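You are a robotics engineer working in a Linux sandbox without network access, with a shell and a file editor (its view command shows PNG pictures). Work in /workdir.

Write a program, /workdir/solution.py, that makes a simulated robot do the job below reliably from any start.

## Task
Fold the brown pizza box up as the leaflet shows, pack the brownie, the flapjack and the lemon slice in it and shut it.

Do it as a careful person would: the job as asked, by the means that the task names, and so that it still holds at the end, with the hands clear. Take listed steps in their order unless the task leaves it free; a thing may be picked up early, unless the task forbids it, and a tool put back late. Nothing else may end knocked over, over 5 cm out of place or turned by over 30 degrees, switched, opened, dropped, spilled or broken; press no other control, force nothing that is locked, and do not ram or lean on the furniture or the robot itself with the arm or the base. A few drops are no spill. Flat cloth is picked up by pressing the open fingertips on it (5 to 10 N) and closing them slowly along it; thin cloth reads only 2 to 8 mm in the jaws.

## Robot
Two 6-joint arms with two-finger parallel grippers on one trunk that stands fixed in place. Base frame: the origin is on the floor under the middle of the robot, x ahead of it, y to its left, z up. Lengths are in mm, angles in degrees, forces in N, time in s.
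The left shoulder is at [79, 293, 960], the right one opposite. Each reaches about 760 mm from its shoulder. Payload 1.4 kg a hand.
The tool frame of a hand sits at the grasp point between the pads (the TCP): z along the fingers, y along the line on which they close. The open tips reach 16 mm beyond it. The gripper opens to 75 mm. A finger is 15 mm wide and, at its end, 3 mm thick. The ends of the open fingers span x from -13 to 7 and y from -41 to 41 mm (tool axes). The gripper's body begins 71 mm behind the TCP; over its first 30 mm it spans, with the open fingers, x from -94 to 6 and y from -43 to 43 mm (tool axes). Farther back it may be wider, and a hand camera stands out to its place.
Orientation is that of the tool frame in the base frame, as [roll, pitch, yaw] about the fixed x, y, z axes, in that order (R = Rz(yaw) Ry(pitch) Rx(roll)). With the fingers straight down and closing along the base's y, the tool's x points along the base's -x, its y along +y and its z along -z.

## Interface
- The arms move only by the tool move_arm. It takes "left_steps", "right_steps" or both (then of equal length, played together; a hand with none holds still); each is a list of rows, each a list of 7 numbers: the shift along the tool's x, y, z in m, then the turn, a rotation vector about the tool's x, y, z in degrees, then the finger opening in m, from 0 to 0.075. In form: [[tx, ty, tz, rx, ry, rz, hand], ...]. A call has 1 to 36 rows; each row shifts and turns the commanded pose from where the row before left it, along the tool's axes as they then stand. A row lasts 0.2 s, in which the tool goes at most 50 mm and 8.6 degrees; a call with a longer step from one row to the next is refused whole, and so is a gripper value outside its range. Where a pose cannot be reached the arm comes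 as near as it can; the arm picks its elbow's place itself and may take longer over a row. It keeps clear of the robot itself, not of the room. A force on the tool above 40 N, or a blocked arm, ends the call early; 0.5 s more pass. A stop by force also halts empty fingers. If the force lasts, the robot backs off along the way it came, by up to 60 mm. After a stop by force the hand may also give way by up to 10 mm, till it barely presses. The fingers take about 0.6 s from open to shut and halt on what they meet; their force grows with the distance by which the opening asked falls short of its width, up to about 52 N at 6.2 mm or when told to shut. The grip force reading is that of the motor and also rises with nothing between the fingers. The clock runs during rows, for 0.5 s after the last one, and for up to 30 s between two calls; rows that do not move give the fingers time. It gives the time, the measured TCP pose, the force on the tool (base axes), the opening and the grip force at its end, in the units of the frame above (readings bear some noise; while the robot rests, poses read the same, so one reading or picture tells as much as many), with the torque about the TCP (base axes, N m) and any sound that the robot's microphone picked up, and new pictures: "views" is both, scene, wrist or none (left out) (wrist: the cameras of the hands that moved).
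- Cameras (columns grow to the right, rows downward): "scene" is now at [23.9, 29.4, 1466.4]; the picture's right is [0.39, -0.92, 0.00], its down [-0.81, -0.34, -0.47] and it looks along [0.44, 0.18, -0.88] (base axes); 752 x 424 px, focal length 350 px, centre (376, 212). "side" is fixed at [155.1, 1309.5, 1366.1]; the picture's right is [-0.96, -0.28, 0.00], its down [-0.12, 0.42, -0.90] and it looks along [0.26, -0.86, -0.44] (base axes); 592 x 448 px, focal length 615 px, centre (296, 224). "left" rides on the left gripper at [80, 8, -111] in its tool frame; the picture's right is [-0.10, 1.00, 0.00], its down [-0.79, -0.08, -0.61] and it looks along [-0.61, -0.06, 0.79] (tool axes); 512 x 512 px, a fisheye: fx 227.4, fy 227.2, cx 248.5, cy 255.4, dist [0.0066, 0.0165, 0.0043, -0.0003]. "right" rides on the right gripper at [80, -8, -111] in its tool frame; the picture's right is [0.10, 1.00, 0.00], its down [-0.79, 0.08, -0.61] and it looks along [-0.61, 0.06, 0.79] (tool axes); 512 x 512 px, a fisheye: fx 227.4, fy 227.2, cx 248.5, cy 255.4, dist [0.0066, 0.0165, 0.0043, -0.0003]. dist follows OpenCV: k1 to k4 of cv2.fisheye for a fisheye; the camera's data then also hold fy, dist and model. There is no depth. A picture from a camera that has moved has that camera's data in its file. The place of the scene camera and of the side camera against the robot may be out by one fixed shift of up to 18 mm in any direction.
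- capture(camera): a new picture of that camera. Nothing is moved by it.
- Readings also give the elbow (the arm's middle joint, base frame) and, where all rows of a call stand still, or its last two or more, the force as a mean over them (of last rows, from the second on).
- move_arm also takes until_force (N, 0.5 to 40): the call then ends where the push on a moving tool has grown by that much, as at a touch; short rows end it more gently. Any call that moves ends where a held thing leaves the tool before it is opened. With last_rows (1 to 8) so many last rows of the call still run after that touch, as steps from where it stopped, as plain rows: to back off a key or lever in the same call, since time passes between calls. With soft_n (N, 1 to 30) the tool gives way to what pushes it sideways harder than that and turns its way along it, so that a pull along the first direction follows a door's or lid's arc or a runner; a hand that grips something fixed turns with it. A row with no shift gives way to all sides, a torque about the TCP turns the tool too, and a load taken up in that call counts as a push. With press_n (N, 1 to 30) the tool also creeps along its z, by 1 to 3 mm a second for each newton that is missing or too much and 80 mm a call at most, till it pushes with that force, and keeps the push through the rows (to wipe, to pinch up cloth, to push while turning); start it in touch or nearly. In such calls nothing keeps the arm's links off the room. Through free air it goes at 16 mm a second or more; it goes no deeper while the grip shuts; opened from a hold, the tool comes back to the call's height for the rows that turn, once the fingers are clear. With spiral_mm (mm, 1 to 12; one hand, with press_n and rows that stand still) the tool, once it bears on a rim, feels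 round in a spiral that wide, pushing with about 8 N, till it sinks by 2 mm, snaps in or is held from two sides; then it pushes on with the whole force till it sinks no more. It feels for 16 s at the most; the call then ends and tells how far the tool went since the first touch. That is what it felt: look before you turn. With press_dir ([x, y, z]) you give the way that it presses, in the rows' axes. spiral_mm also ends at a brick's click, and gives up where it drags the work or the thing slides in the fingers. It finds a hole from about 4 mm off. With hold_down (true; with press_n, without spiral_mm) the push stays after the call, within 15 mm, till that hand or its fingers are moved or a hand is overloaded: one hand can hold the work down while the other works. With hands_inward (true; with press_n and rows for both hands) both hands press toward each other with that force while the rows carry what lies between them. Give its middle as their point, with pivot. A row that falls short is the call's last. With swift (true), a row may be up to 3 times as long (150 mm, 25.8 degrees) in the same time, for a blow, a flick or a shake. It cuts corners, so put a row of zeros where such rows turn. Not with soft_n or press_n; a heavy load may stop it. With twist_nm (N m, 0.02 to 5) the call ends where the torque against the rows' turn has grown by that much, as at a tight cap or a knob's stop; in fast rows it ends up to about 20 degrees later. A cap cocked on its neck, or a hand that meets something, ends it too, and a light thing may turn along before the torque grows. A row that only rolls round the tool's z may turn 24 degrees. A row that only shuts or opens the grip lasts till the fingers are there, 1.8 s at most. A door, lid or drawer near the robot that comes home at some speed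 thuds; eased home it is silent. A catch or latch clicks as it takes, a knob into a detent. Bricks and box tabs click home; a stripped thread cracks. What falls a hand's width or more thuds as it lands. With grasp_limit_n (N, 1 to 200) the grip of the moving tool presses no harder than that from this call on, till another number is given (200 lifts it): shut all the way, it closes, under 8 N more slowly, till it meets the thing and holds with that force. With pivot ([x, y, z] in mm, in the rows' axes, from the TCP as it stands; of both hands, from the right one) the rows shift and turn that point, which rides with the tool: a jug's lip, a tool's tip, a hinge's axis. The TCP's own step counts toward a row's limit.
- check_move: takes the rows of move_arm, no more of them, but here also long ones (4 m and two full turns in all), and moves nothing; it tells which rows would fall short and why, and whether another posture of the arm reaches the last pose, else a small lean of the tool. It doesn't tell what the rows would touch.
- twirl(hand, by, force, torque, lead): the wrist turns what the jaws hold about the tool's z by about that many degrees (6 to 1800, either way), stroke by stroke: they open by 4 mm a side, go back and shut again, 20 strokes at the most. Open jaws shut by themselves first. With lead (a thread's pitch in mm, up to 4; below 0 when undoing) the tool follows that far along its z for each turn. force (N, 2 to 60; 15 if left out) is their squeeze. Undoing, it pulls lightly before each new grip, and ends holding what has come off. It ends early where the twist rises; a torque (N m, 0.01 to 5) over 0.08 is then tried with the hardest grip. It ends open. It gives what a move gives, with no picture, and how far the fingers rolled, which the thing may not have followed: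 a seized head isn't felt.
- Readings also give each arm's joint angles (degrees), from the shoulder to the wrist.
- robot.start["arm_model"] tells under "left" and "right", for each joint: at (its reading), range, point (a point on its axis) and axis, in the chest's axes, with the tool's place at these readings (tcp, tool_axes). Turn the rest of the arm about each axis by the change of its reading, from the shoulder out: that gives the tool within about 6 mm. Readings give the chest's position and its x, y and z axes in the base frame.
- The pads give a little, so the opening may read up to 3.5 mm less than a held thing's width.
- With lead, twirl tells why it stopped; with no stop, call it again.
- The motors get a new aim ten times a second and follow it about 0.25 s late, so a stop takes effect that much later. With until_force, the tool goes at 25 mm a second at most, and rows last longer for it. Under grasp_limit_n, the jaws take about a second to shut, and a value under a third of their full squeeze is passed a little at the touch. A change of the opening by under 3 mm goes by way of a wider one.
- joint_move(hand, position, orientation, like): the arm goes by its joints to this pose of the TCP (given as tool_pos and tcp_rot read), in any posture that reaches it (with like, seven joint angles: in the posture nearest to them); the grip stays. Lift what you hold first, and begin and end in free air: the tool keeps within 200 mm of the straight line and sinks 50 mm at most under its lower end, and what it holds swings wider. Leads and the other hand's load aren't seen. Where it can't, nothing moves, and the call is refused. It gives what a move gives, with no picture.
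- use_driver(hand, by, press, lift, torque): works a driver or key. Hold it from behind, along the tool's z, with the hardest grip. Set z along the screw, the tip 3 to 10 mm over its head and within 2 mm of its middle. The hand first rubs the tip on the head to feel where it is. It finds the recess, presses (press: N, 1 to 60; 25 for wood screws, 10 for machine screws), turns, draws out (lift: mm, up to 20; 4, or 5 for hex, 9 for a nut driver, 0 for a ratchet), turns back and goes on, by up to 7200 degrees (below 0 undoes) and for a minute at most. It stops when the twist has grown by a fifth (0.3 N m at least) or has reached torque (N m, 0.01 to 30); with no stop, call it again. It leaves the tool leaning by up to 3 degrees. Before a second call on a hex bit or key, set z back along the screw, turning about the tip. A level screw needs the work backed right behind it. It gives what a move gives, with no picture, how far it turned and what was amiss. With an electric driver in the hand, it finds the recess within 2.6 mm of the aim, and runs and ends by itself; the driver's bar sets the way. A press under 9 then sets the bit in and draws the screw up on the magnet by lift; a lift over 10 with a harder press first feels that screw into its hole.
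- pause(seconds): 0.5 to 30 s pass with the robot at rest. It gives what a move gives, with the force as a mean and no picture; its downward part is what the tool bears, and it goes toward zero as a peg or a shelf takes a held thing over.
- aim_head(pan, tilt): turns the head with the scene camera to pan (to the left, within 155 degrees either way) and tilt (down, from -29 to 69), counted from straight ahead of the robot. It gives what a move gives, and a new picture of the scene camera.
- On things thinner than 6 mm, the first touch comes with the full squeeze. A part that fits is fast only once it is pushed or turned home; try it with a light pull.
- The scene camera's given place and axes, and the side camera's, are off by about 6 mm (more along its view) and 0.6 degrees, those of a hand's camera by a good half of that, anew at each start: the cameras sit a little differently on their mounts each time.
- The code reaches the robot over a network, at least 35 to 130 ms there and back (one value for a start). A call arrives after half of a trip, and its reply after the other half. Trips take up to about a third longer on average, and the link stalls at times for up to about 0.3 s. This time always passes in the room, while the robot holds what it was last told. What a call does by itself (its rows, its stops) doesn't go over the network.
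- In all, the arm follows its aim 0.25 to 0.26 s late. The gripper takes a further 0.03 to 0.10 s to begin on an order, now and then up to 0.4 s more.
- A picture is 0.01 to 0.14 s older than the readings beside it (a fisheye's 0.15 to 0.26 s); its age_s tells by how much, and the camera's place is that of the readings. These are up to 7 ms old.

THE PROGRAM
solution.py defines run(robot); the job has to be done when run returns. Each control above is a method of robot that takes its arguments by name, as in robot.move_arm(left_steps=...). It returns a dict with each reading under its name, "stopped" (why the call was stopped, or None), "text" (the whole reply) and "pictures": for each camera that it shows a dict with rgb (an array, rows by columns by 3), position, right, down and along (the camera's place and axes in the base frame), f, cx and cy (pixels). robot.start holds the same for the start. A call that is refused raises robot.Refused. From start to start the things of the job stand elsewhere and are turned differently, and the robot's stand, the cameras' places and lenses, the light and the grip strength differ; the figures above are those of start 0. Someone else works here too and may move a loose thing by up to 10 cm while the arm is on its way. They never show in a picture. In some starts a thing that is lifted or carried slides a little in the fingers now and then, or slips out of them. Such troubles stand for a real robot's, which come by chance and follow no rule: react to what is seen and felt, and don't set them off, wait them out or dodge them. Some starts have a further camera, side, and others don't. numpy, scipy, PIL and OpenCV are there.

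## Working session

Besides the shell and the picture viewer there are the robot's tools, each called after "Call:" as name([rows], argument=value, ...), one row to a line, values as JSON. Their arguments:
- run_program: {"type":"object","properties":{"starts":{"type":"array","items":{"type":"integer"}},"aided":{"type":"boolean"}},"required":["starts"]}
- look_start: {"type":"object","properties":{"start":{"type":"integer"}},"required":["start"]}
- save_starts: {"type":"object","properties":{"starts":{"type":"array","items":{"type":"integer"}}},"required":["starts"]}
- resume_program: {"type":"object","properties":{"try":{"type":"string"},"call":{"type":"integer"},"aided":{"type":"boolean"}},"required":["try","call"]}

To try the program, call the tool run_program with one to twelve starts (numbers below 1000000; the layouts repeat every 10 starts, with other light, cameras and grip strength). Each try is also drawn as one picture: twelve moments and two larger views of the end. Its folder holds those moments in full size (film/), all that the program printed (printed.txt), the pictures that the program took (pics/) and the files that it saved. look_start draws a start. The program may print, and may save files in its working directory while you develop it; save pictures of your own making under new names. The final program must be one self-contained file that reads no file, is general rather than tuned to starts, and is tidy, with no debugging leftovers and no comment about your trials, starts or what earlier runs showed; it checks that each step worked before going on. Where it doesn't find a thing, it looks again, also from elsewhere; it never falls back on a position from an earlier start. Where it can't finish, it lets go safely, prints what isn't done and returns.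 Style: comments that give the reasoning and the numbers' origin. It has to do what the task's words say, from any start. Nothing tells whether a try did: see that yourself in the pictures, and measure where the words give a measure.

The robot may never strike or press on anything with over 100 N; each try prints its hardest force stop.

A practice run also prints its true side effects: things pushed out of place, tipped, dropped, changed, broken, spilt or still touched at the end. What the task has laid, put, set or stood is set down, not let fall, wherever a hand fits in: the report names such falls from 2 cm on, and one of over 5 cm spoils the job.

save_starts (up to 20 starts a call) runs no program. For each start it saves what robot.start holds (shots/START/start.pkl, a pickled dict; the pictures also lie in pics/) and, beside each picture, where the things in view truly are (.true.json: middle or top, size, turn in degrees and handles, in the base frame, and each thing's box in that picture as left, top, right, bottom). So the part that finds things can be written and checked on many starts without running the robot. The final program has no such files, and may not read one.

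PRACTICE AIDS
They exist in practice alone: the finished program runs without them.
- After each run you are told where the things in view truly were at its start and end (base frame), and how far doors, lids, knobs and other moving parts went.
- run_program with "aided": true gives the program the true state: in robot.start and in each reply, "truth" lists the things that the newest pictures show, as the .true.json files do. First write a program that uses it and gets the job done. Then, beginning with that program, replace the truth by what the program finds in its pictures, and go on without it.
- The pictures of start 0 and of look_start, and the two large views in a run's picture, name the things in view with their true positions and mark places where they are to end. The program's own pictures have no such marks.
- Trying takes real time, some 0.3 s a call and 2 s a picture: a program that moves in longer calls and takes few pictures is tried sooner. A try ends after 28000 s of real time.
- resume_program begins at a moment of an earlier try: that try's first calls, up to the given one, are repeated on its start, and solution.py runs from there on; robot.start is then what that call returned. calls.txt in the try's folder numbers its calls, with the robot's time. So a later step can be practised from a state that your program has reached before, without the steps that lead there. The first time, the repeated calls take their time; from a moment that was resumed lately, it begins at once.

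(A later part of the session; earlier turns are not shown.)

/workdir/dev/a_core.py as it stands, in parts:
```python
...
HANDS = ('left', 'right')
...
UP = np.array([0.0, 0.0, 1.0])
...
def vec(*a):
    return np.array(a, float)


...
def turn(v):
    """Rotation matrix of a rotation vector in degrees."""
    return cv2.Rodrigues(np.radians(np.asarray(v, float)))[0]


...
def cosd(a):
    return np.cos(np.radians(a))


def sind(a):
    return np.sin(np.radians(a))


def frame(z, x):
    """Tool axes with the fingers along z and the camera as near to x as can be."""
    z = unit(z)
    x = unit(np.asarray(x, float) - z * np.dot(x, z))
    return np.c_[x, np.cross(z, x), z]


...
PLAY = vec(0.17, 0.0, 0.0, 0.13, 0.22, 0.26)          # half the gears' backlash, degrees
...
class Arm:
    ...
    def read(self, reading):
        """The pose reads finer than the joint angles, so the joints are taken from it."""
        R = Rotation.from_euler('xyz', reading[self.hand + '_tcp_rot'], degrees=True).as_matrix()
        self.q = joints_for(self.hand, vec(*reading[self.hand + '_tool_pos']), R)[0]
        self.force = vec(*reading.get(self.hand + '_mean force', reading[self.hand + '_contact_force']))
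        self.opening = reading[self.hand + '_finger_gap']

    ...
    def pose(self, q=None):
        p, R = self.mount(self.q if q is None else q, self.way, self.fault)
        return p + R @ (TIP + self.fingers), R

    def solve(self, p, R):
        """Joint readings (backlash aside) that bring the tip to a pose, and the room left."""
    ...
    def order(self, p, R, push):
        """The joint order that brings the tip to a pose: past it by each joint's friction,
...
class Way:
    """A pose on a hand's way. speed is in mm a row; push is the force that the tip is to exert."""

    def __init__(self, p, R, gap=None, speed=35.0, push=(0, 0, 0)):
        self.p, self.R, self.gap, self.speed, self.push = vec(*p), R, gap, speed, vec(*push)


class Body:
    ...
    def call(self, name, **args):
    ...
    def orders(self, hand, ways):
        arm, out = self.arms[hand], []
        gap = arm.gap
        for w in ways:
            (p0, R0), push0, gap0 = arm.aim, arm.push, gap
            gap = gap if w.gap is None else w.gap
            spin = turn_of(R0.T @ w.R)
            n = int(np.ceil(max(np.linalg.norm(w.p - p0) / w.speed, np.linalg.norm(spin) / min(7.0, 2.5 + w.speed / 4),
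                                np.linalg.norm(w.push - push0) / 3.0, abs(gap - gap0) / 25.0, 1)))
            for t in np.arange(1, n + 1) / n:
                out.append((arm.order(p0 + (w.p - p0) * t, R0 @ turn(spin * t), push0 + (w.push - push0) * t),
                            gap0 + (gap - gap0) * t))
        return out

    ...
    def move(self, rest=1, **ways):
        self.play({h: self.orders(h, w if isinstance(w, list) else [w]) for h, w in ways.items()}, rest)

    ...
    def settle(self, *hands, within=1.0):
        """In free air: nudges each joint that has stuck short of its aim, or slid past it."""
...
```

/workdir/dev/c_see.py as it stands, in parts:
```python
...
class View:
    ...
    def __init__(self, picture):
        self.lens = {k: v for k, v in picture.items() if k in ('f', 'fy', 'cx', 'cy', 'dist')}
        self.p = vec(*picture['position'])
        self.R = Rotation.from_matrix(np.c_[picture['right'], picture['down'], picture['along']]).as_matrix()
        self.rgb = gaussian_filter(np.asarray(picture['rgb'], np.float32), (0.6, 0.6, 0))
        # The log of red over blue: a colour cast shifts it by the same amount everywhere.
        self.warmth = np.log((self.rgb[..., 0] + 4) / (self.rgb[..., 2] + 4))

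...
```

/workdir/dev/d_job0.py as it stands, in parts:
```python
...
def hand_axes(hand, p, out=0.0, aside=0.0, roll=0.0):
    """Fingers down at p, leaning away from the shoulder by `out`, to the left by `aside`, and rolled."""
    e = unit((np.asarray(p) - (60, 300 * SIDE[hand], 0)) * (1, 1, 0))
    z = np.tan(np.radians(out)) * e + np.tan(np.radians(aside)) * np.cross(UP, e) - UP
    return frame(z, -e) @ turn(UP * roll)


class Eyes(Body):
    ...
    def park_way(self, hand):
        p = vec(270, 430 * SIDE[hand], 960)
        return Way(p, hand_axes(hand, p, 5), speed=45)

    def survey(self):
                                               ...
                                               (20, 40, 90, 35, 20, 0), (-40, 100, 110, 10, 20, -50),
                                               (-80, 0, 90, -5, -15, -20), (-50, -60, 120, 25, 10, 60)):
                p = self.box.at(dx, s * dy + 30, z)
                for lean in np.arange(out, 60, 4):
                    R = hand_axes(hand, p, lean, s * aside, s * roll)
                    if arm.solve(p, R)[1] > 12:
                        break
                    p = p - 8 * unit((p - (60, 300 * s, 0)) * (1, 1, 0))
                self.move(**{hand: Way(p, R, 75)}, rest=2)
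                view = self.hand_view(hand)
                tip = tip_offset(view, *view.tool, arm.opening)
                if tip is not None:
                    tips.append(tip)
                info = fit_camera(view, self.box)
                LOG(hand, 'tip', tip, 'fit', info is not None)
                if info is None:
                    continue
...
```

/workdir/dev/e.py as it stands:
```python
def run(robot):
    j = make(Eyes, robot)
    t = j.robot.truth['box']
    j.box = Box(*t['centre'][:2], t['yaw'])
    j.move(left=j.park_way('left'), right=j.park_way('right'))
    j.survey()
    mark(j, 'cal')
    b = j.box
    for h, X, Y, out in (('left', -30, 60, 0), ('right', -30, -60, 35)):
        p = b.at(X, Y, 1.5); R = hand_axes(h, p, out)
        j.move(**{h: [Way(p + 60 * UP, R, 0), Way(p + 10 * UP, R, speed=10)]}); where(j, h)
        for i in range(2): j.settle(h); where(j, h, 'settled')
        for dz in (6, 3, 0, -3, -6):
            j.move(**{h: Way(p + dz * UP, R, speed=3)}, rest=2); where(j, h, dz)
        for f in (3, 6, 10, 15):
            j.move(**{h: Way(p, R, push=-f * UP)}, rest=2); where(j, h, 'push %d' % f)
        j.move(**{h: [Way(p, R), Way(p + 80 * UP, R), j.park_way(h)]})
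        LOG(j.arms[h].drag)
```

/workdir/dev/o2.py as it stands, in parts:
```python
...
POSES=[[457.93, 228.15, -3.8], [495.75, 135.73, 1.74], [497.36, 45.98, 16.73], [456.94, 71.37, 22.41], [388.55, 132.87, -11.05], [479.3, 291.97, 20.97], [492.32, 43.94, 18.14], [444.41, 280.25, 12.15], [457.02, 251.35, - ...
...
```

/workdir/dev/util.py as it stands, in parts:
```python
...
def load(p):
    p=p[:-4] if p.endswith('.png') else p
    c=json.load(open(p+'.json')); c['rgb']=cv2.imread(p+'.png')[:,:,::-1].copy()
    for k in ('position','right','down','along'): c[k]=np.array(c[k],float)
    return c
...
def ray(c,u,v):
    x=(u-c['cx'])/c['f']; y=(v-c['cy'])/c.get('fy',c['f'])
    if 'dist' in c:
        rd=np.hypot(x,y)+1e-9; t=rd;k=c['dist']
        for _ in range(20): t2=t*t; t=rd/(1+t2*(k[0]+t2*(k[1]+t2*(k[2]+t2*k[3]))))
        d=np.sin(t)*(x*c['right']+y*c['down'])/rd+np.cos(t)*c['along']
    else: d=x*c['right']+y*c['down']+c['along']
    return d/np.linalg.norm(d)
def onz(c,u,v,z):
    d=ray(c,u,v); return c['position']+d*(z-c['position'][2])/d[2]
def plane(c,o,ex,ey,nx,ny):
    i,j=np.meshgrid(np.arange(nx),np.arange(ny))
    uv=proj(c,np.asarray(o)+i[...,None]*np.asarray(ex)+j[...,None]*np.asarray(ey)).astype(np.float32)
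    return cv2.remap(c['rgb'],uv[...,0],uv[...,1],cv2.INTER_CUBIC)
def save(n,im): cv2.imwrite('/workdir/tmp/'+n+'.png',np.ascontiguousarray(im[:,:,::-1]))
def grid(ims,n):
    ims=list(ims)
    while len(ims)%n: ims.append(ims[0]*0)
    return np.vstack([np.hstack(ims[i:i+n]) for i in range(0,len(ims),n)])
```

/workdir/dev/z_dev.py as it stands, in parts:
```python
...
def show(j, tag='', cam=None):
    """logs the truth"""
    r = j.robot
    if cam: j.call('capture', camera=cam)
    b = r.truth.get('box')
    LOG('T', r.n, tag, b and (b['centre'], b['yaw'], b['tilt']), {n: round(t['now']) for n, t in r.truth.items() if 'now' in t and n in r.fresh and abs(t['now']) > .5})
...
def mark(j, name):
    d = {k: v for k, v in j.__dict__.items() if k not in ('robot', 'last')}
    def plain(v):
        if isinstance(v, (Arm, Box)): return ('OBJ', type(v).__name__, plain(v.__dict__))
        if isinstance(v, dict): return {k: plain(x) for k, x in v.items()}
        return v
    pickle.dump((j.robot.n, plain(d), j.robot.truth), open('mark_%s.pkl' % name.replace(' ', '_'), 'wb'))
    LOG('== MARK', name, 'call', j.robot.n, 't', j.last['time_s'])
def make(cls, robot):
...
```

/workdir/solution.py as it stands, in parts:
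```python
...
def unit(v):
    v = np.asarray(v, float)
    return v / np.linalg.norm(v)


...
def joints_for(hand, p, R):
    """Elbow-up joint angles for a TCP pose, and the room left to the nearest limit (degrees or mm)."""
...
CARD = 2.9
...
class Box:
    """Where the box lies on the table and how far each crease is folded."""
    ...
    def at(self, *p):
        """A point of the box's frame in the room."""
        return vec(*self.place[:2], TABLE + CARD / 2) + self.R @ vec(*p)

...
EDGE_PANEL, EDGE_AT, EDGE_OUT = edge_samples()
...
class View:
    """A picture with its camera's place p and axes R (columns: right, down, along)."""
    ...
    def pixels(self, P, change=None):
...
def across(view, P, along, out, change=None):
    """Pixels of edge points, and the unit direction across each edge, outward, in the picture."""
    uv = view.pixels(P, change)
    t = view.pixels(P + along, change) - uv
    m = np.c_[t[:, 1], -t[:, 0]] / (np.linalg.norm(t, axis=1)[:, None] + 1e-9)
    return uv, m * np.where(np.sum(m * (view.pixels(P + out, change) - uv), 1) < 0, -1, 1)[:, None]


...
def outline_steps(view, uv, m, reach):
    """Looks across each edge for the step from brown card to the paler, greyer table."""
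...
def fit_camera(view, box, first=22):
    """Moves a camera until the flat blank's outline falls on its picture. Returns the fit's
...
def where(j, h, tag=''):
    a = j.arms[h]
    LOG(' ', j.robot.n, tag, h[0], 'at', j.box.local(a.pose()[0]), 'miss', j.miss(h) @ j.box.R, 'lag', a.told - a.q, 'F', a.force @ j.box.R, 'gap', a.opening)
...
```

```bash
cd /workdir/dev; python3 - <<'EOF'
s=open('a_core.py').read()
s=s.replace('''    """A pose on a hand's way. speed is in mm a row; push is the force that the tip is to exert."""

    def __init__(self, p, R, gap=None, speed=35.0, push=(0, 0, 0)):
        self.p, self.R, self.gap, self.speed, self.push = vec(*p), R, gap, speed, vec(*push)
''','''    """A pose on a hand's way. speed is in mm a row; push is the force that the tip is to exert.
    The tip goes there in a straight line or, if `free`, by turning each joint evenly."""

    def __init__(self, p, R, gap=None, speed=35.0, push=(0, 0, 0), free=False):
        self.p, self.R, self.gap, self.speed, self.push, self.free = vec(*p), R, gap, speed, vec(*push), free
''')
s=s.replace('''            for t in np.arange(1, n + 1) / n:
                out.append((arm.order(p0 + (w.p - p0) * t, R0 @ turn(spin * t), push0 + (w.push - push0) * t),
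                            gap0 + (gap - gap0) * t))
''','''            q0, q1 = arm.aim_q, arm.solve(w.p, w.R)[0]
            for t in np.arange(1, n + 1) / n:
                p, R = p0 + (w.p - p0) * t, R0 @ turn(spin * t)
                if w.free and t < 1:
                    p, R = arm.pose(q0 + (q1 - q0) * t + PLAY * arm.way)
                out.append((arm.order(p, R, push0 + (w.push - push0) * t), gap0 + (gap - gap0) * t))
''')
open('a_core.py','w').write(s)
s=open('d_job0.py').read()
s=s.replace("Way(p, R, 75)}","Way(p, R, 75, free=True)}").replace("hand_axes(hand, p, 5), speed=45)","hand_axes(hand, p, 5), speed=45, free=True)")
open('d_job0.py','w').write(s)
EOF
../mk e.py
cat > t2.py <<'EOF'
import sys; sys.path.insert(0,'/workdir')
from solution import *
from o2 import POSES
for s in (3,4):
  L=pickle.load(open(f'../runs/004_start{s}/cal.pkl','rb')); box=Box(*POSES[s])
  for h in HANDS:
    V=[]
    for r in L:
        if r['h']!=h: continue
        v=View(r['pictures'][h])
        if fit_camera(v,box,30) is None: continue
        out = EDGE_OUT @ box.R.T
        P = EDGE_AT @ box.R.T + box.at(0, 0, 0)
        P[:, 2] += np.where(np.sum((v.p - P) * out, 1) > 0, -CARD / 2, CARD / 2)
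        uv,m=across(v,P,np.cross(UP,out),out); f,ok=outline_steps(v,uv,m,2)
        V.append((v,P[ok],f[ok],m[ok]))
    V=V[:10]
    def res(x):
        o=[]
        for i,(v,P,f,m) in enumerate(V):
            uv=v.pixels(P,x[4+6*i:10+6*i]); c=vec(v.lens['cx'],v.lens['cy'])
            o.append(np.sum(((uv-c)*(1+x[0]/100)+c+x[1:3]-f)*m,1)+x[3])
        return np.concatenate(o)
    x0=np.zeros(4+6*len(V)); f=least_squares(res,x0,loss='cauchy',f_scale=.4)
    print(s,h,len(V),f.x[:4].round(2).tolist(),np.median(abs(res(x0))),np.median(abs(f.fun)),f.x[4:].reshape(-1,6).mean(0))
EOF
python3 t2.py
```

```text
3 left 10 [-0.4, -0.72, -1.28, -0.11] 0.0935107614989634 0.08935031360604628 [ 0.37 -0.9  -1.56  0.19  0.15 -0.06]
3 right 10 [-0.11, -0.67, -0.92, -0.13] 0.09663289742573167 0.09831430048722567 [ 0.31  0.4  -0.57 -0.17  0.1  -0.11]
4 left 10 [0.15, -0.35, -0.97, -0.09] 0.10936523922632618 0.10749803893902082 [ 0.04  0.32 -0.21  0.1   0.14 -0.02]
4 right 10 [-0.08, -0.38, -1.15, -0.32] 0.1114854393238437 0.10324724986952856 [ 0.52  0.93 -0.73 -0.23  0.16 -0.09]
```

Call:
run_program(starts=[4], aided=true)

```text
start 4: the program ran to its end; ended at 104 s after 58 calls; force stops 0; side effects: none; picture: runs/006_start4/film.png
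truly, at the start (base frame, mm): brown pizza box middle [389.0, 133.0, 741.0], turned -11.0 degrees; brownie middle [327.0, -165.0, 750.0], turned 137.0 degrees; brown pizza box inside top [389.0, 135.0, 743.0], turned -11.0 degrees; flapjack middle [475.0, -177.0, 750.0], turned 128.0 degrees; lemon slice middle [594.0, -144.0, 750.0], turned 126.0 degrees; brown pizza box left side middle [273.0, 156.0, 741.0], turned to 0.0 degrees (shut 90.0, open 0.0); brown pizza box back wall middle [412.0, 254.0, 741.0], turned to -0.0 degrees (shut 90.0, open 0.0); brown pizza box left back ear middle [296.0, 276.0, 741.0], turned to 0.0 degrees (shut 90.0, open 0.0); brown pizza box right side middle [505.0, 110.0, 741.0], turned to 0.0 degrees (shut 90.0, open 0.0); brown pizza box front wall middle [365.0, 12.0, 741.0], turned to -0.0 degrees (shut 90.0, open 0.0); brown pizza box left front ear middle [249.0, 35.0, 741.0], turned to -0.0 degrees (shut 90.0, open 0.0); brown pizza box right back ear middle [528.0, 230.0, 741.0], turned to 0.0 degrees (shut 90.0, open 0.0); brown pizza box wall top middle [359.0, -17.0, 741.0], turned to -0.0 degrees (shut 90.0, open 0.0); brown pizza box lid middle [435.0, 370.0, 741.0], turned to 0.0 degrees (shut 90.0, open 0.0); brown pizza box left lid wing middle [330.0, 394.0, 741.0], turned to 0.0 degrees (shut 90.0, open 0.0); brown pizza box inner wall middle [353.0, -46.0, 741.0], turned to -0.0 degrees (shut 90.0, open 0.0)
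truly, at the end (base frame, mm): brown pizza box middle [390.0, 135.0, 741.0], turned -11.0 degrees; brownie middle [327.0, -165.0, 750.0], turned 137.0 degrees; brown pizza box inside top [390.0, 136.0, 743.0], turned -11.0 degrees; flapjack middle [475.0, -177.0, 750.0], turned 128.0 degrees; lemon slice middle [594.0, -144.0, 750.0], turned 126.0 degrees; brown pizza box left lid wing middle [331.0, 396.0, 742.0], turned to 0.0 degrees (shut 90.0, open 0.0); brown pizza box left back ear middle [298.0, 278.0, 742.0], turned to 0.0 degrees (shut 90.0, open 0.0); brown pizza box lid middle [436.0, 372.0, 741.0], turned to 0.0 degrees (shut 90.0, open 0.0); brown pizza box lid flap middle [458.0, 483.0, 741.0], turned to 0.0 degrees (shut 90.0, open 0.0); brown pizza box back wall middle [414.0, 256.0, 741.0], turned to -0.0 degrees (shut 90.0, open 0.0); brown pizza box left side middle [274.0, 157.0, 742.0], turned to 0.0 degrees (shut 90.0, open 0.0); brown pizza box right lid wing middle [543.0, 354.0, 742.0], turned to 0.0 degrees (shut 90.0, open 0.0); brown pizza box right back ear middle [529.0, 232.0, 742.0], turned to 0.0 degrees (shut 90.0, open 0.0)
truly, parts that move: brown pizza box left side turns from 90 (shut) to 0 (open) degrees: 0 at the start, 0 to 0 on the way, 0 at the end; brown pizza box back wall turns from 90 (shut) to 0 (open) degrees: -0 at the start, -0 to -0 on the way, -0 at the end; brown pizza box left back ear turns from 90 (shut) to 0 (open) degrees: 0 at the start, 0 to 0 on the way, 0 at the end; brown pizza box right side turns from 90 (shut) to 0 (open) degrees: 0 at the start, 0 to 0 on the way, 0 at the end; brown pizza box front wall turns from 90 (shut) to 0 (open) degrees: -0 at the start, -0 to -0 on the way, 0 at the end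; brown pizza box left front ear turns from 90 (shut) to 0 (open) degrees: -0 at the start, -0 to -0 on the way, 0 at the end; brown pizza box right back ear turns from 90 (shut) to 0 (open) degrees: 0 at the start, 0 to 0 on the way, 0 at the end; brown pizza box wall top turns from 90 (shut) to 0 (open) degrees: -0 at the start, -0 to -0 on the way, 0 at the end
```

```bash
cd /workdir; tail -n +12 $(ls -d runs/* | tail -1)/log.txt
```

```text
right tip [ 0.  -4.5  5.8] fit True
resid [0.8 1.2 1.2 1.3 1.5 1.5] box [383.2 139.5 -10.4] [(array([-0.3,  0.1,  1. ,  0.9,  1.9,  0.9,  1.9, -0.6,  3.9, -0.2, -1.1, -0. , -2.7, -1.2, -0.1, -0.3,  0. , -0.3]), array([ 1.7,  1.5, -3.6])), (array([ 0.5, -0. , -0.9,  0.6, -0.4,  2. , -1.8,  0.6, -4.7, -0.4, -0.8, -0.2, -0.4,  5.2, -8.5, -0.6, -0.4,  0.4]), array([ 0.3, -4.4,  5.8]))]
== MARK cal call 27 t 53.6
  28  l at [-35.2  57.9   8.1] miss [-5.2 -2.1 -3.4] lag [ 0.1  1.1  0.2 -0.3 -0.4 -0.6] F [0.6 0.2 1. ] gap 0.3
  31 settled l at [-28.8  59.7  11.5] miss [ 1.2 -0.3  0. ] lag [ 0.4  1.  -0.8 -0.6 -0.7 -0.6] F [-3.5  0.7  1.1] gap 0.3
  34 settled l at [-28.4  60.9  12. ] miss [1.6 0.9 0.5] lag [ 0.5 -1.2 -0.5 -0.8  0.6  0.7] F [-0.   0.6 -1.1] gap 0.3
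  35 6 l at [-27.2  60.3   7.8] miss [2.8 0.3 0.3] lag [ 0.5  1.   0.6 -0.6  0.6  0.6] F [0.6 0.4 2.2] gap 0.3
  36 3 l at [-30.7  60.3   4. ] miss [-0.7  0.3 -0.5] lag [ 0.3  1.   0.6 -0.7  0.3  0.5] F [-0.3  1.1  3. ] gap 0.3
  37 0 l at [-30.6  60.4   3.7] miss [-0.6  0.4  2.2] lag [ 0.3  1.4  0.7 -1.2  0.3  0.5] F [-1.2  0.7  5.5] gap 0.3
  38 -3 l at [-30.6  60.3   3.5] miss [-0.6  0.3  5. ] lag [ 0.3  1.8  0.8 -1.7  0.3  0.5] F [-0.4  1.   7.6] gap 0.3
  39 -6 l at [-30.8  60.2   3. ] miss [-0.8  0.2  7.5] lag [ 0.3  2.2  0.8 -2.2  0.3  0.6] F [-1.5  1.1  9.2] gap 0.3
  40 push 3 l at [-29.6  60.2   4.2] miss [0.4 0.2 2.7] lag [ 0.3  0.  -0.1 -0.3  0.4  0.4] F [-1.2  0.2  2.4] gap 0.3
  41 push 6 l at [-29.7  60.1   3.8] miss [0.3 0.1 2.3] lag [ 0.3  0.6  0.1 -0.9  0.5  0.3] F [-1.6  0.7  2.4] gap 0.3
  42 push 10 l at [-29.4  60.2   3.4] miss [0.6 0.2 1.9] lag [ 0.3  1.5  0.5 -1.6  0.6  0.3] F [0.6 0.3 5.7] gap 0.3
  43 push 15 l at [-29.5  60.1   3. ] miss [0.5 0.1 1.5] lag [ 0.2  2.4  1.1 -2.8  0.7  0.3] F [-0.3  0.3  9.9] gap 0.3
[[0.3 1.1 0.8 0.8 0.6 0.5]
 [0.5 1.  0.7 0.7 0.7 0.7]]
  45  r at [-35.2 -64.    7.9] miss [-5.2 -4.  -3.6] lag [ 0.1  1.2  0.6 -1.3 -0.1 -0.1] F [ 0.4 -1.   1.8] gap 0.1
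  48 settled r at [-30.4 -60.1  11.1] miss [-0.4 -0.1 -0.4] lag [ 0.3  1.2 -1.2  1.5 -0.6 -0.7] F [-1.  -4.   2.3] gap 0.1
  48 settled r at [-30.4 -60.1  11.1] miss [-0.4 -0.1 -0.4] lag [ 0.3  1.2 -1.2  1.5 -0.6 -0.7] F [-1.  -4.   2.3] gap 0.1
  49 6 r at [-31.  -58.6   8.4] miss [-1.   1.4  0.9] lag [ 0.2  1.3 -0.2 -0.6 -0.7 -0.7] F [-0.3 -1.6  2. ] gap 0.1
  50 3 r at [-31.3 -59.1   5.3] miss [-1.3  0.9  0.8] lag [ 0.2  1.4  0.4 -0.7 -0.5 -0.5] F [0.8 0.2 3.3] gap 0.1
  51 0 r at [-31.1 -58.9   5.1] miss [-1.1  1.1  3.6] lag [ 0.3  1.8  0.8 -0.8 -0.4 -0.3] F [ 0.1 -0.4  5.4] gap 0.1
  52 -3 r at [-31.  -58.8   4.9] miss [-1.   1.2  6.4] lag [ 0.3  2.2  0.9 -1.3 -0.5 -0.3] F [-0.6 -1.2  6.2] gap 0.1
  53 -6 r at [-30.2 -56.6   4.7] miss [-0.2  3.4  9.2] lag [ 0.2  2.5  0.9 -1.  -0.4 -0.2] F [-0.7 -2.2  7.1] gap 0.1
  54 push 3 r at [-29.9 -55.7   5.8] miss [0.1 4.3 4.3] lag [ 0.1  0.3  0.4  4.  -0.6 -0.3] F [1.5 1.5 2.3] gap 0.1
  55 push 6 r at [-30.3 -56.2   5.3] miss [-0.3  3.8  3.8] lag [ 0.1  1.2  0.9  5.8 -0.6 -0.2] F [2.6 3.  2.6] gap 0.1
  56 push 10 r at [-31.1 -57.6   4.2] miss [-1.1  2.4  2.7] lag [ 0.1  2.5  1.8  7.9 -0.6 -0.2] F [2.5 3.2 6. ] gap 0.1
  57 push 15 r at [-31.8 -59.3   2.7] miss [-1.8  0.7  1.2] lag [ 0.1  4.   2.7 10.7 -0.6 -0.1] F [ 1.8  3.8 10.5] gap 0.1
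[[0.3 1.2 1.1 0.8 0.7 0.6]
 [0.4 1.2 1.1 1.  0.6 0.5]]
```

```bash
cd /workdir/dev; python3 - <<'EOF'
s=open('c_see.py').read()
s=s.replace("""        self.p = vec(*picture['position'])
""","""        self.lens['cx'] -= 0.5       # the arrays count from a pixel's middle, the lens from its corner
        self.lens['cy'] -= 0.9
        self.p = vec(*picture['position'])
""")
open('c_see.py','w').write(s)
EOF
cat > e.py <<'EOF'
def run(robot):
    j = make(Eyes, robot); b = j.box
    j.call('aim_head', pan=12, tilt=58)
    p = b.at(-40, -50, 1.5); R = hand_axes('right', p, 30); p = p - R @ vec(7, 0, 0)
    j.move(right=[Way(p + 60 * UP, R, 0, free=True), Way(p + 8 * UP, R, speed=12), Way(p, R, speed=3), Way(p, R, push=-12 * UP)])
    where(j, 'right')
    X = b.R[:, 0]
    R = frame(-UP + np.tan(np.radians(8)) * X, -X); c = R @ vec(7, 0, 0)
    def arc(t, r=53.2, dz=-2.5, F=3.0):
        d = X * cosd(t) + UP * sind(t)
        return Way(b.at(91.6, 40, 0) + r * d + dz * UP - c, R, speed=4, push=-F * X)
    p = b.at(153, 40, -1.5) - c
    j.move(left=[Way(p + 60 * UP, R, 0, free=True), Way(p + 8 * UP, R, speed=12)]); j.settle('left'); where(j, 'left')
    j.move(left=[Way(p, R, speed=3), Way(p, R, push=-3 * UP)]); where(j, 'left')
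    w = arc(0, dz=-1.5, F=0); w.push = -2 * UP
    j.move(left=[w]); where(j, 'left')
    w = arc(0, dz=-1.5); w.push += -2 * UP
    j.move(left=[w]); where(j, 'left'); show(j, 'touch', 'left')
    for a0, a1 in ((0, 12), (12, 30), (30, 60)):
        j.move(left=[arc(t) for t in np.arange(a0 + 3, a1 + 1, 3)]); where(j, 'left'); show(j, a1, 'left')
    j.move(left=[arc(t, dz=-2.5 - (t - 60) / 3, F=1.5) for t in np.arange(65, 91, 5)]); where(j, 'left'); show(j, 90, 'left')
    j.move(left=[Way(b.at(91.6 + 60, 40, 25) - c, R, speed=8)]); show(j, 'released', 'left')
    j.call('pause', seconds=10); show(j, 'later', 'scene')
    for t in (110, 130, 150):
        j.move(left=[Way(b.at(91.6 + 40 * cosd(a), 40, 40 * sind(a)) - c, R, speed=8) for a in range(50, t + 1, 10)]); where(j, 'left'); show(j, t, 'scene')
        j.move(left=[Way(b.at(91.6 + 40 * cosd(a), 40, 40 * sind(a)) - c, R, speed=8) for a in range(t, 30, -10)]); show(j, 'released', 'scene')
    j.call('pause', seconds=20); show(j, 'later', 'scene')
    mark(j, 'a')
EOF
../mk -r 006 cal e.py; tail -3 ../runs/006*/calls.txt
```

```text
resume 006_start4 call 27
56 96.3 s move_arm
57 97.7 s move_arm
58 103.8 s move_arm
```

Call:
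resume_program(try="006_start4", call=27, aided=true)

```text
start 4: the program ran to its end; ended at 134 s after 36 calls; force stops 0; side effects: bake box is still touched; picture: runs/007_start4/film.png
truly, at the start (base frame, mm): brown pizza box middle [389.0, 133.0, 741.0], turned -11.0 degrees; brownie middle [327.0, -165.0, 750.0], turned 137.0 degrees; brown pizza box inside top [389.0, 135.0, 743.0], turned -11.0 degrees; flapjack middle [475.0, -177.0, 750.0], turned 128.0 degrees; lemon slice middle [594.0, -144.0, 750.0], turned 126.0 degrees; brown pizza box left side middle [273.0, 156.0, 741.0], turned to 0.0 degrees (shut 90.0, open 0.0); brown pizza box back wall middle [412.0, 254.0, 741.0], turned to -0.0 degrees (shut 90.0, open 0.0); brown pizza box left back ear middle [296.0, 276.0, 741.0], turned to 0.0 degrees (shut 90.0, open 0.0); brown pizza box right side middle [505.0, 110.0, 741.0], turned to 0.0 degrees (shut 90.0, open 0.0); brown pizza box front wall middle [365.0, 12.0, 741.0], turned to -0.0 degrees (shut 90.0, open 0.0); brown pizza box left front ear middle [249.0, 35.0, 741.0], turned to -0.0 degrees (shut 90.0, open 0.0); brown pizza box right back ear middle [528.0, 230.0, 741.0], turned to 0.0 degrees (shut 90.0, open 0.0); brown pizza box wall top middle [359.0, -17.0, 741.0], turned to -0.0 degrees (shut 90.0, open 0.0); brown pizza box lid middle [435.0, 370.0, 741.0], turned to 0.0 degrees (shut 90.0, open 0.0); brown pizza box left lid wing middle [330.0, 394.0, 741.0], turned to 0.0 degrees (shut 90.0, open 0.0); brown pizza box inner wall middle [353.0, -46.0, 741.0], turned to -0.0 degrees (shut 90.0, open 0.0)
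truly, at the end (base frame, mm): brown pizza box middle [385.0, 138.0, 741.0], turned -9.0 degrees; brownie middle [327.0, -165.0, 750.0], turned 137.0 degrees; brown pizza box inside top [385.0, 139.0, 743.0], turned -9.0 degrees; flapjack middle [475.0, -177.0, 750.0], turned 128.0 degrees; lemon slice middle [594.0, -144.0, 750.0], turned 126.0 degrees; brown pizza box right side middle [502.0, 120.0, 741.0], turned to 0.0 degrees (shut 90.0, open 0.0); brown pizza box left side middle [268.0, 155.0, 742.0], turned to 0.1 degrees (shut 90.0, open 0.0); brown pizza box front wall middle [367.0, 16.0, 742.0], turned to 0.0 degrees (shut 90.0, open 0.0); brown pizza box right back ear middle [520.0, 241.0, 742.0], turned to 0.0 degrees (shut 90.0, open 0.0); brown pizza box left front ear middle [250.0, 34.0, 742.0], turned to 0.0 degrees (shut 90.0, open 0.0); brown pizza box wall top middle [362.0, -14.0, 742.0], turned to -0.0 degrees (shut 90.0, open 0.0); brown pizza box inner wall middle [358.0, -43.0, 742.0], turned to -0.0 degrees (shut 90.0, open 0.0); brown pizza box back wall middle [403.0, 259.0, 741.0], turned to 0.0 degrees (shut 90.0, open 0.0); brown pizza box right front ear middle [484.0, -1.0, 742.0], turned to 0.0 degrees (shut 90.0, open 0.0); brown pizza box left back ear middle [287.0, 276.0, 742.0], turned to 0.0 degrees (shut 90.0, open 0.0); brown pizza box right lid wing middle [528.0, 364.0, 742.0], turned to -0.0 degrees (shut 90.0, open 0.0)
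truly, parts that move: brown pizza box left side turns from 90 (shut) to 0 (open) degrees: 0 at the start, 0 to 0.1 on the way, 0.1 at the end; brown pizza box back wall turns from 90 (shut) to 0 (open) degrees: -0 at the start, -0 to -0 on the way, 0 at the end; brown pizza box left back ear turns from 90 (shut) to 0 (open) degrees: 0 at the start, 0 to 0 on the way, 0 at the end; brown pizza box right side turns from 90 (shut) to 0 (open) degrees: 0 at the start, 0 to 7.3 on the way, 0 at the end; brown pizza box front wall turns from 90 (shut) to 0 (open) degrees: -0 at the start, -0 to -0 on the way, 0 at the end; brown pizza box left front ear turns from 90 (shut) to 0 (open) degrees: -0 at the start, -0 to -0 on the way, 0 at the end; brown pizza box right back ear turns from 90 (shut) to 0 (open) degrees: 0 at the start, 0 to 0 on the way, 0 at the end; brown pizza box wall top turns from 90 (shut) to 0 (open) degrees: -0 at the start, -0 to -0 on the way, -0 at the end
```

```bash
cd /workdir; cat $(ls -d runs/* | tail -1)/log.txt
```

```text
  29  r at [-48.1 -46.7   2.5] miss [-10.6  -2.2  -2.5] lag [-0.4  5.5  2.8  4.7  0.4  0.4] F [-1.8 -1.  18.5] gap 0.0
  33  l at [157.8  39.9   5.4] miss [-2.1 -0.1 -2.1] lag [-0.3 -0.6 -0.4  0.1  0.9  0.7] F [ 9.1 -2.3  0.3] gap 0.3
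  34  l at [157.   39.9   3. ] miss [-3.  -0.1  3.5] lag [-0.3  3.3  0.8 -1.2  1.1  0.6] F [-3.3  0.7  7.6] gap 0.3
  35  l at [157.   40.3   4.9] miss [5.3 0.3 5.4] lag [0.1 0.6 0.9 0.2 1.1 0.6] F [ 8.7 -2.   3.3] gap 0.3
  36  l at [154.6  39.6   4.6] miss [ 2.9 -0.4  5.1] lag [0.2 1.3 1.2 4.5 0.7 0.6] F [ 8.2 -1.8  2.6] gap 0.3
T 37 touch ([389.0, 133.0, 741.0], -11.0, 0) {}
  38  l at [151.6  39.3   5.6] miss [ 1.  -0.7 -4. ] lag [ 0.1 -0.5  0.7  6.7  0.5  0.6] F [ 3.6  0.  -1.5] gap 0.3
T 39 12 ([388.0, 133.0, 741.0], -11.0, 0) {}
  40  l at [146.8  45.2  12.8] miss [  2.2   5.2 -12.2] lag [ 0.5 -1.6  0.9  7.1 -1.1  0.6] F [14.  -0.7 -3.1] gap 0.3
T 41 30 ([386.0, 136.0, 741.0], -9.0, 0) {'side+': 7}
  42  l at [97.6 45.6 32.1] miss [-27.5   5.6 -12.4] lag [ 0.4 -2.1  1.  -0.7 -0.8  0.5] F [ 8.7 -0.3 -1.5] gap 0.3
T 43 60 ([385.0, 137.0, 741.0], -9.0, 0) {}
  44  l at [82.7 45.6 32.2] miss [-15.8   5.6  -9.5] lag [ 0.5 -2.1  1.3 -1.1 -0.4  0.9] F [ 7.2 -0.4 -1.2] gap 0.3
T 45 90 ([385.0, 137.0, 741.0], -9.0, 0) {}
T 47 released ([385.0, 137.0, 741.0], -9.0, 0) {}
T 49 later ([385.0, 137.0, 741.0], -9.0, 0) {}
  50  l at [79.9 44.4 31.4] miss [-4.9  4.4 -7.1] lag [ 0.6 -1.5  0.3 -0.5  0.1  0.8] F [ 7.9 -0.4 -1.8] gap 0.3
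T 51 110 ([385.0, 137.0, 741.0], -9.0, 0) {}
T 53 released ([385.0, 137.0, 741.0], -9.0, 0) {}
  54  l at [67.  43.  25.4] miss [-5.8  3.  -6.2] lag [ 0.4 -1.5  0.4 -0.8  0.1  0.6] F [ 6.5 -0.2 -1.3] gap 0.3
T 55 130 ([385.0, 137.0, 741.0], -9.0, 0) {}
T 57 released ([385.0, 137.0, 741.0], -9.0, 0) {}
  58  l at [57.8 42.7 13.8] miss [-6.1  2.7 -7.2] lag [ 0.4 -1.7  0.5 -0.8  0.3  0.7] F [ 5.6 -0.8 -2.2] gap 0.3
T 59 150 ([385.0, 137.0, 741.0], -9.0, 0) {}
T 61 released ([385.0, 137.0, 741.0], -9.0, 0) {}
T 63 later ([385.0, 138.0, 741.0], -9.0, 0) {}
== MARK a call 63 t 134.1
```

```bash
cd /workdir/dev; cat > vw <<'EOF'
#!/usr/bin/env python3
# vw RUN [-c x0,y0,x1,y1] [-k scale] [-n cols] names|all|cam : sheet of a run's pictures
import sys,glob,os,cv2,numpy as np
a=sys.argv[1:]; run=sorted(glob.glob('/workdir/runs/*'))[-1] if a[0]=='.' else sorted(glob.glob(f'/workdir/runs/{a[0]}*'))[-1]; a=a[1:]
crop=None;k=1;n=3
while a and a[0][0]=='-':
    if a[0]=='-c': crop=list(map(int,a[1].split(',')))
    if a[0]=='-k': k=float(a[1])
    if a[0]=='-n': n=int(a[1])
    a=a[2:]
fs=[]
for x in a: fs+=sorted(glob.glob(f'{run}/film/*.png')) if x=='film' else sorted(glob.glob(f'{run}/pics/{int(x):03d}_*.png')) if x.isdigit() else [f for f in sorted(glob.glob(f'{run}/pics/*{x}*.png')) if '/000_' not in f]
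ims=[]
for f in fs:
    im=cv2.imread(f)
    if 'left' in f or 'right' in f: im=im[::-1,::-1]
    if crop: im=im[crop[1]:crop[3],crop[0]:crop[2]]
    im=cv2.resize(np.ascontiguousarray(im),None,fx=k,fy=k,interpolation=cv2.INTER_CUBIC if k>1 else cv2.INTER_AREA)
    im=(255*(im/max(np.percentile(im,99),1)).clip(0,1)**.8).astype(np.uint8)
    cv2.putText(im,os.path.basename(f)[:-4],(3,14),0,.5,(0,255,255),1); ims.append(im)
H=max(i.shape[0] for i in ims);W=max(i.shape[1] for i in ims)
ims=[np.pad(i,((0,H-i.shape[0]),(0,W-i.shape[1]),(0,0))) for i in ims]; n=min(n,len(ims))
while len(ims)%n: ims.append(ims[0]*0)
cv2.imwrite('/workdir/tmp/a.png',np.vstack([np.hstack(ims[i:i+n]) for i in range(0,len(ims),n)])); print(run,[os.path.basename(f)[:-4] for f in fs])
EOF
chmod +x vw; ls ../runs/007*/pics | grep png | tr '\n' ' '; ./vw . -c 156,200,356,350 -k 2.2 left
```

```text
037_scene.png 049_left.png 051_left.png 053_left.png 056_left.png 058_left.png 061_left.png 064_scene.png 066_scene.png 068_scene.png 070_scene.png 072_scene.png 074_scene.png 076_scene.png 079_scene.png /workdir/runs/007_start4 ['049_left', '051_left', '053_left', '056_left', '058_left', '061_left']
```

View /workdir/tmp/a.png

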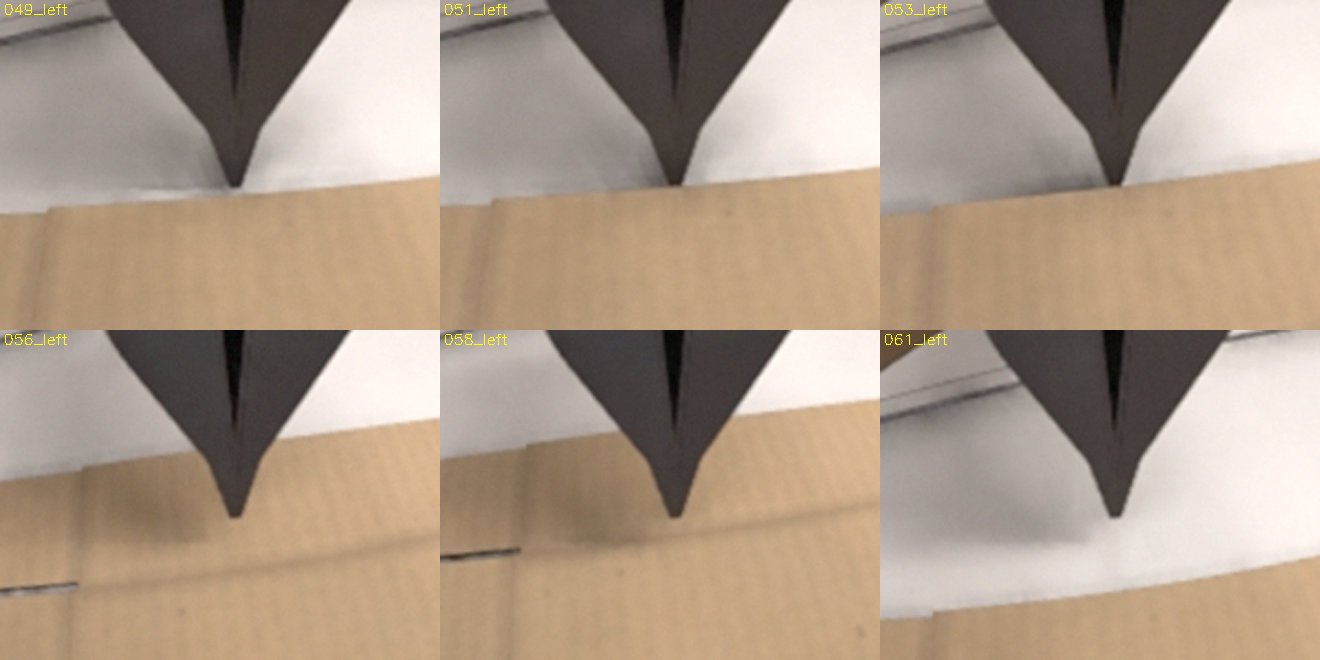

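```bash
cd /workdir/dev; cat > t3.py <<'EOF'
import sys; sys.path.insert(0,'/workdir')
from solution import *
import util as U
from o2 import POSES
def tri(a,b):
    (c1,u1),(c2,u2)=a,b; d1=U.ray(c1,*u1); d2=U.ray(c2,*u2)
    t=np.linalg.lstsq(np.c_[d1,-d2],c2['position']-c1['position'],rcond=None)[0]; return c1['position']+t[0]*d1, c2['position']+t[1]*d2
sc=U.load('../shots/0/pics/000_scene'); sd=U.load('../shots/0/pics/000_side')
print('stand corner',tri((sc,(123,354)),(sd,(1122/2.5+160,700/2.5+8))))
for z in (780,800,820,850): print(z,U.onz(sc,123,354,z),U.onz(sc,183,258,z),U.onz(sc,600,398,z),U.onz(sd,1122/2.5,685/2.5,z),U.onz(sd,1113/2.5,765/2.5,z-50))
ims=[]
for s in range(10):
    c=U.load(f'../shots/{s}/pics/000_side'); im=U.plane(c,[1050,900,741],[0,-3,0],[-3,0,0],500,300)
    c=U.load(f'../shots/{s}/pics/000_scene'); im2=U.plane(c,[1050,900,741],[0,-3,0],[-3,0,0],500,300)
    im=im2.copy()
    for x in (250,300,350,650,700): cv2.line(im,(0,(1050-x)//3),(500,(1050-x)//3),(255,0,0) if x%100 else (0,255,0),1)
    cv2.line(im,(300,0),(300,300),(0,255,0),1)
    ims.append(im[60:])
U.save('a',U.grid(ims,3))
box=Box(*POSES[4]); n=-box.R[:,0]; t=np.cross(UP,n)
for back in (10,20,30):
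  for flip in (1,-1):
    o=[]
    for side in (-30,-15,0,15,30):
        z=unit(-UP+np.tan(np.radians(back))*n+np.tan(np.radians(side))*t); R=frame(z,flip*t)
        s=-np.sign(R[:,1]@n); p=box.at(150,40,0)-R@vec(0,s*37.5,16)
        o.append(round(joints_for('left',p,R)[1]))
    print(back,flip,o)
EOF
python3 t3.py
```

```text
stand corner (array([-71.75, 419.1 , 878.05]), array([-70.7 , 418.97, 877.79]))
780 [-87.69 484.04 780.  ] [107.45 499.55 780.  ] [ 176.08 -327.43  780.  ] [163.86 271.75 780.  ] [162.86 304.98 730.  ]
800 [-84.44 470.79 800.  ] [105.02 485.85 800.  ] [ 171.64 -317.04  800.  ] [163.56 307.16 800.  ] [162.62 336.57 750.  ]
820 [-81.19 457.54 820.  ] [102.58 472.16 820.  ] [ 167.21 -306.64  820.  ] [163.26 342.57 820.  ] [162.38 368.15 770.  ]
850 [-76.31 437.67 850.  ] [ 98.93 451.61 850.  ] [ 160.56 -291.04  850.  ] [162.81 395.69 850.  ] [162.01 415.53 800.  ]
10 1 [-3, 9, 14, 16, 15]
10 -1 [-16, -5, 10, 15, 16]
20 1 [-39, -29, -22, -17, -14]
20 -1 [-48, -39, -32, -25, -21]
30 1 [-78, -71, -65, -58, -51]
30 -1 [-81, -78, -74, -69, -64]
```

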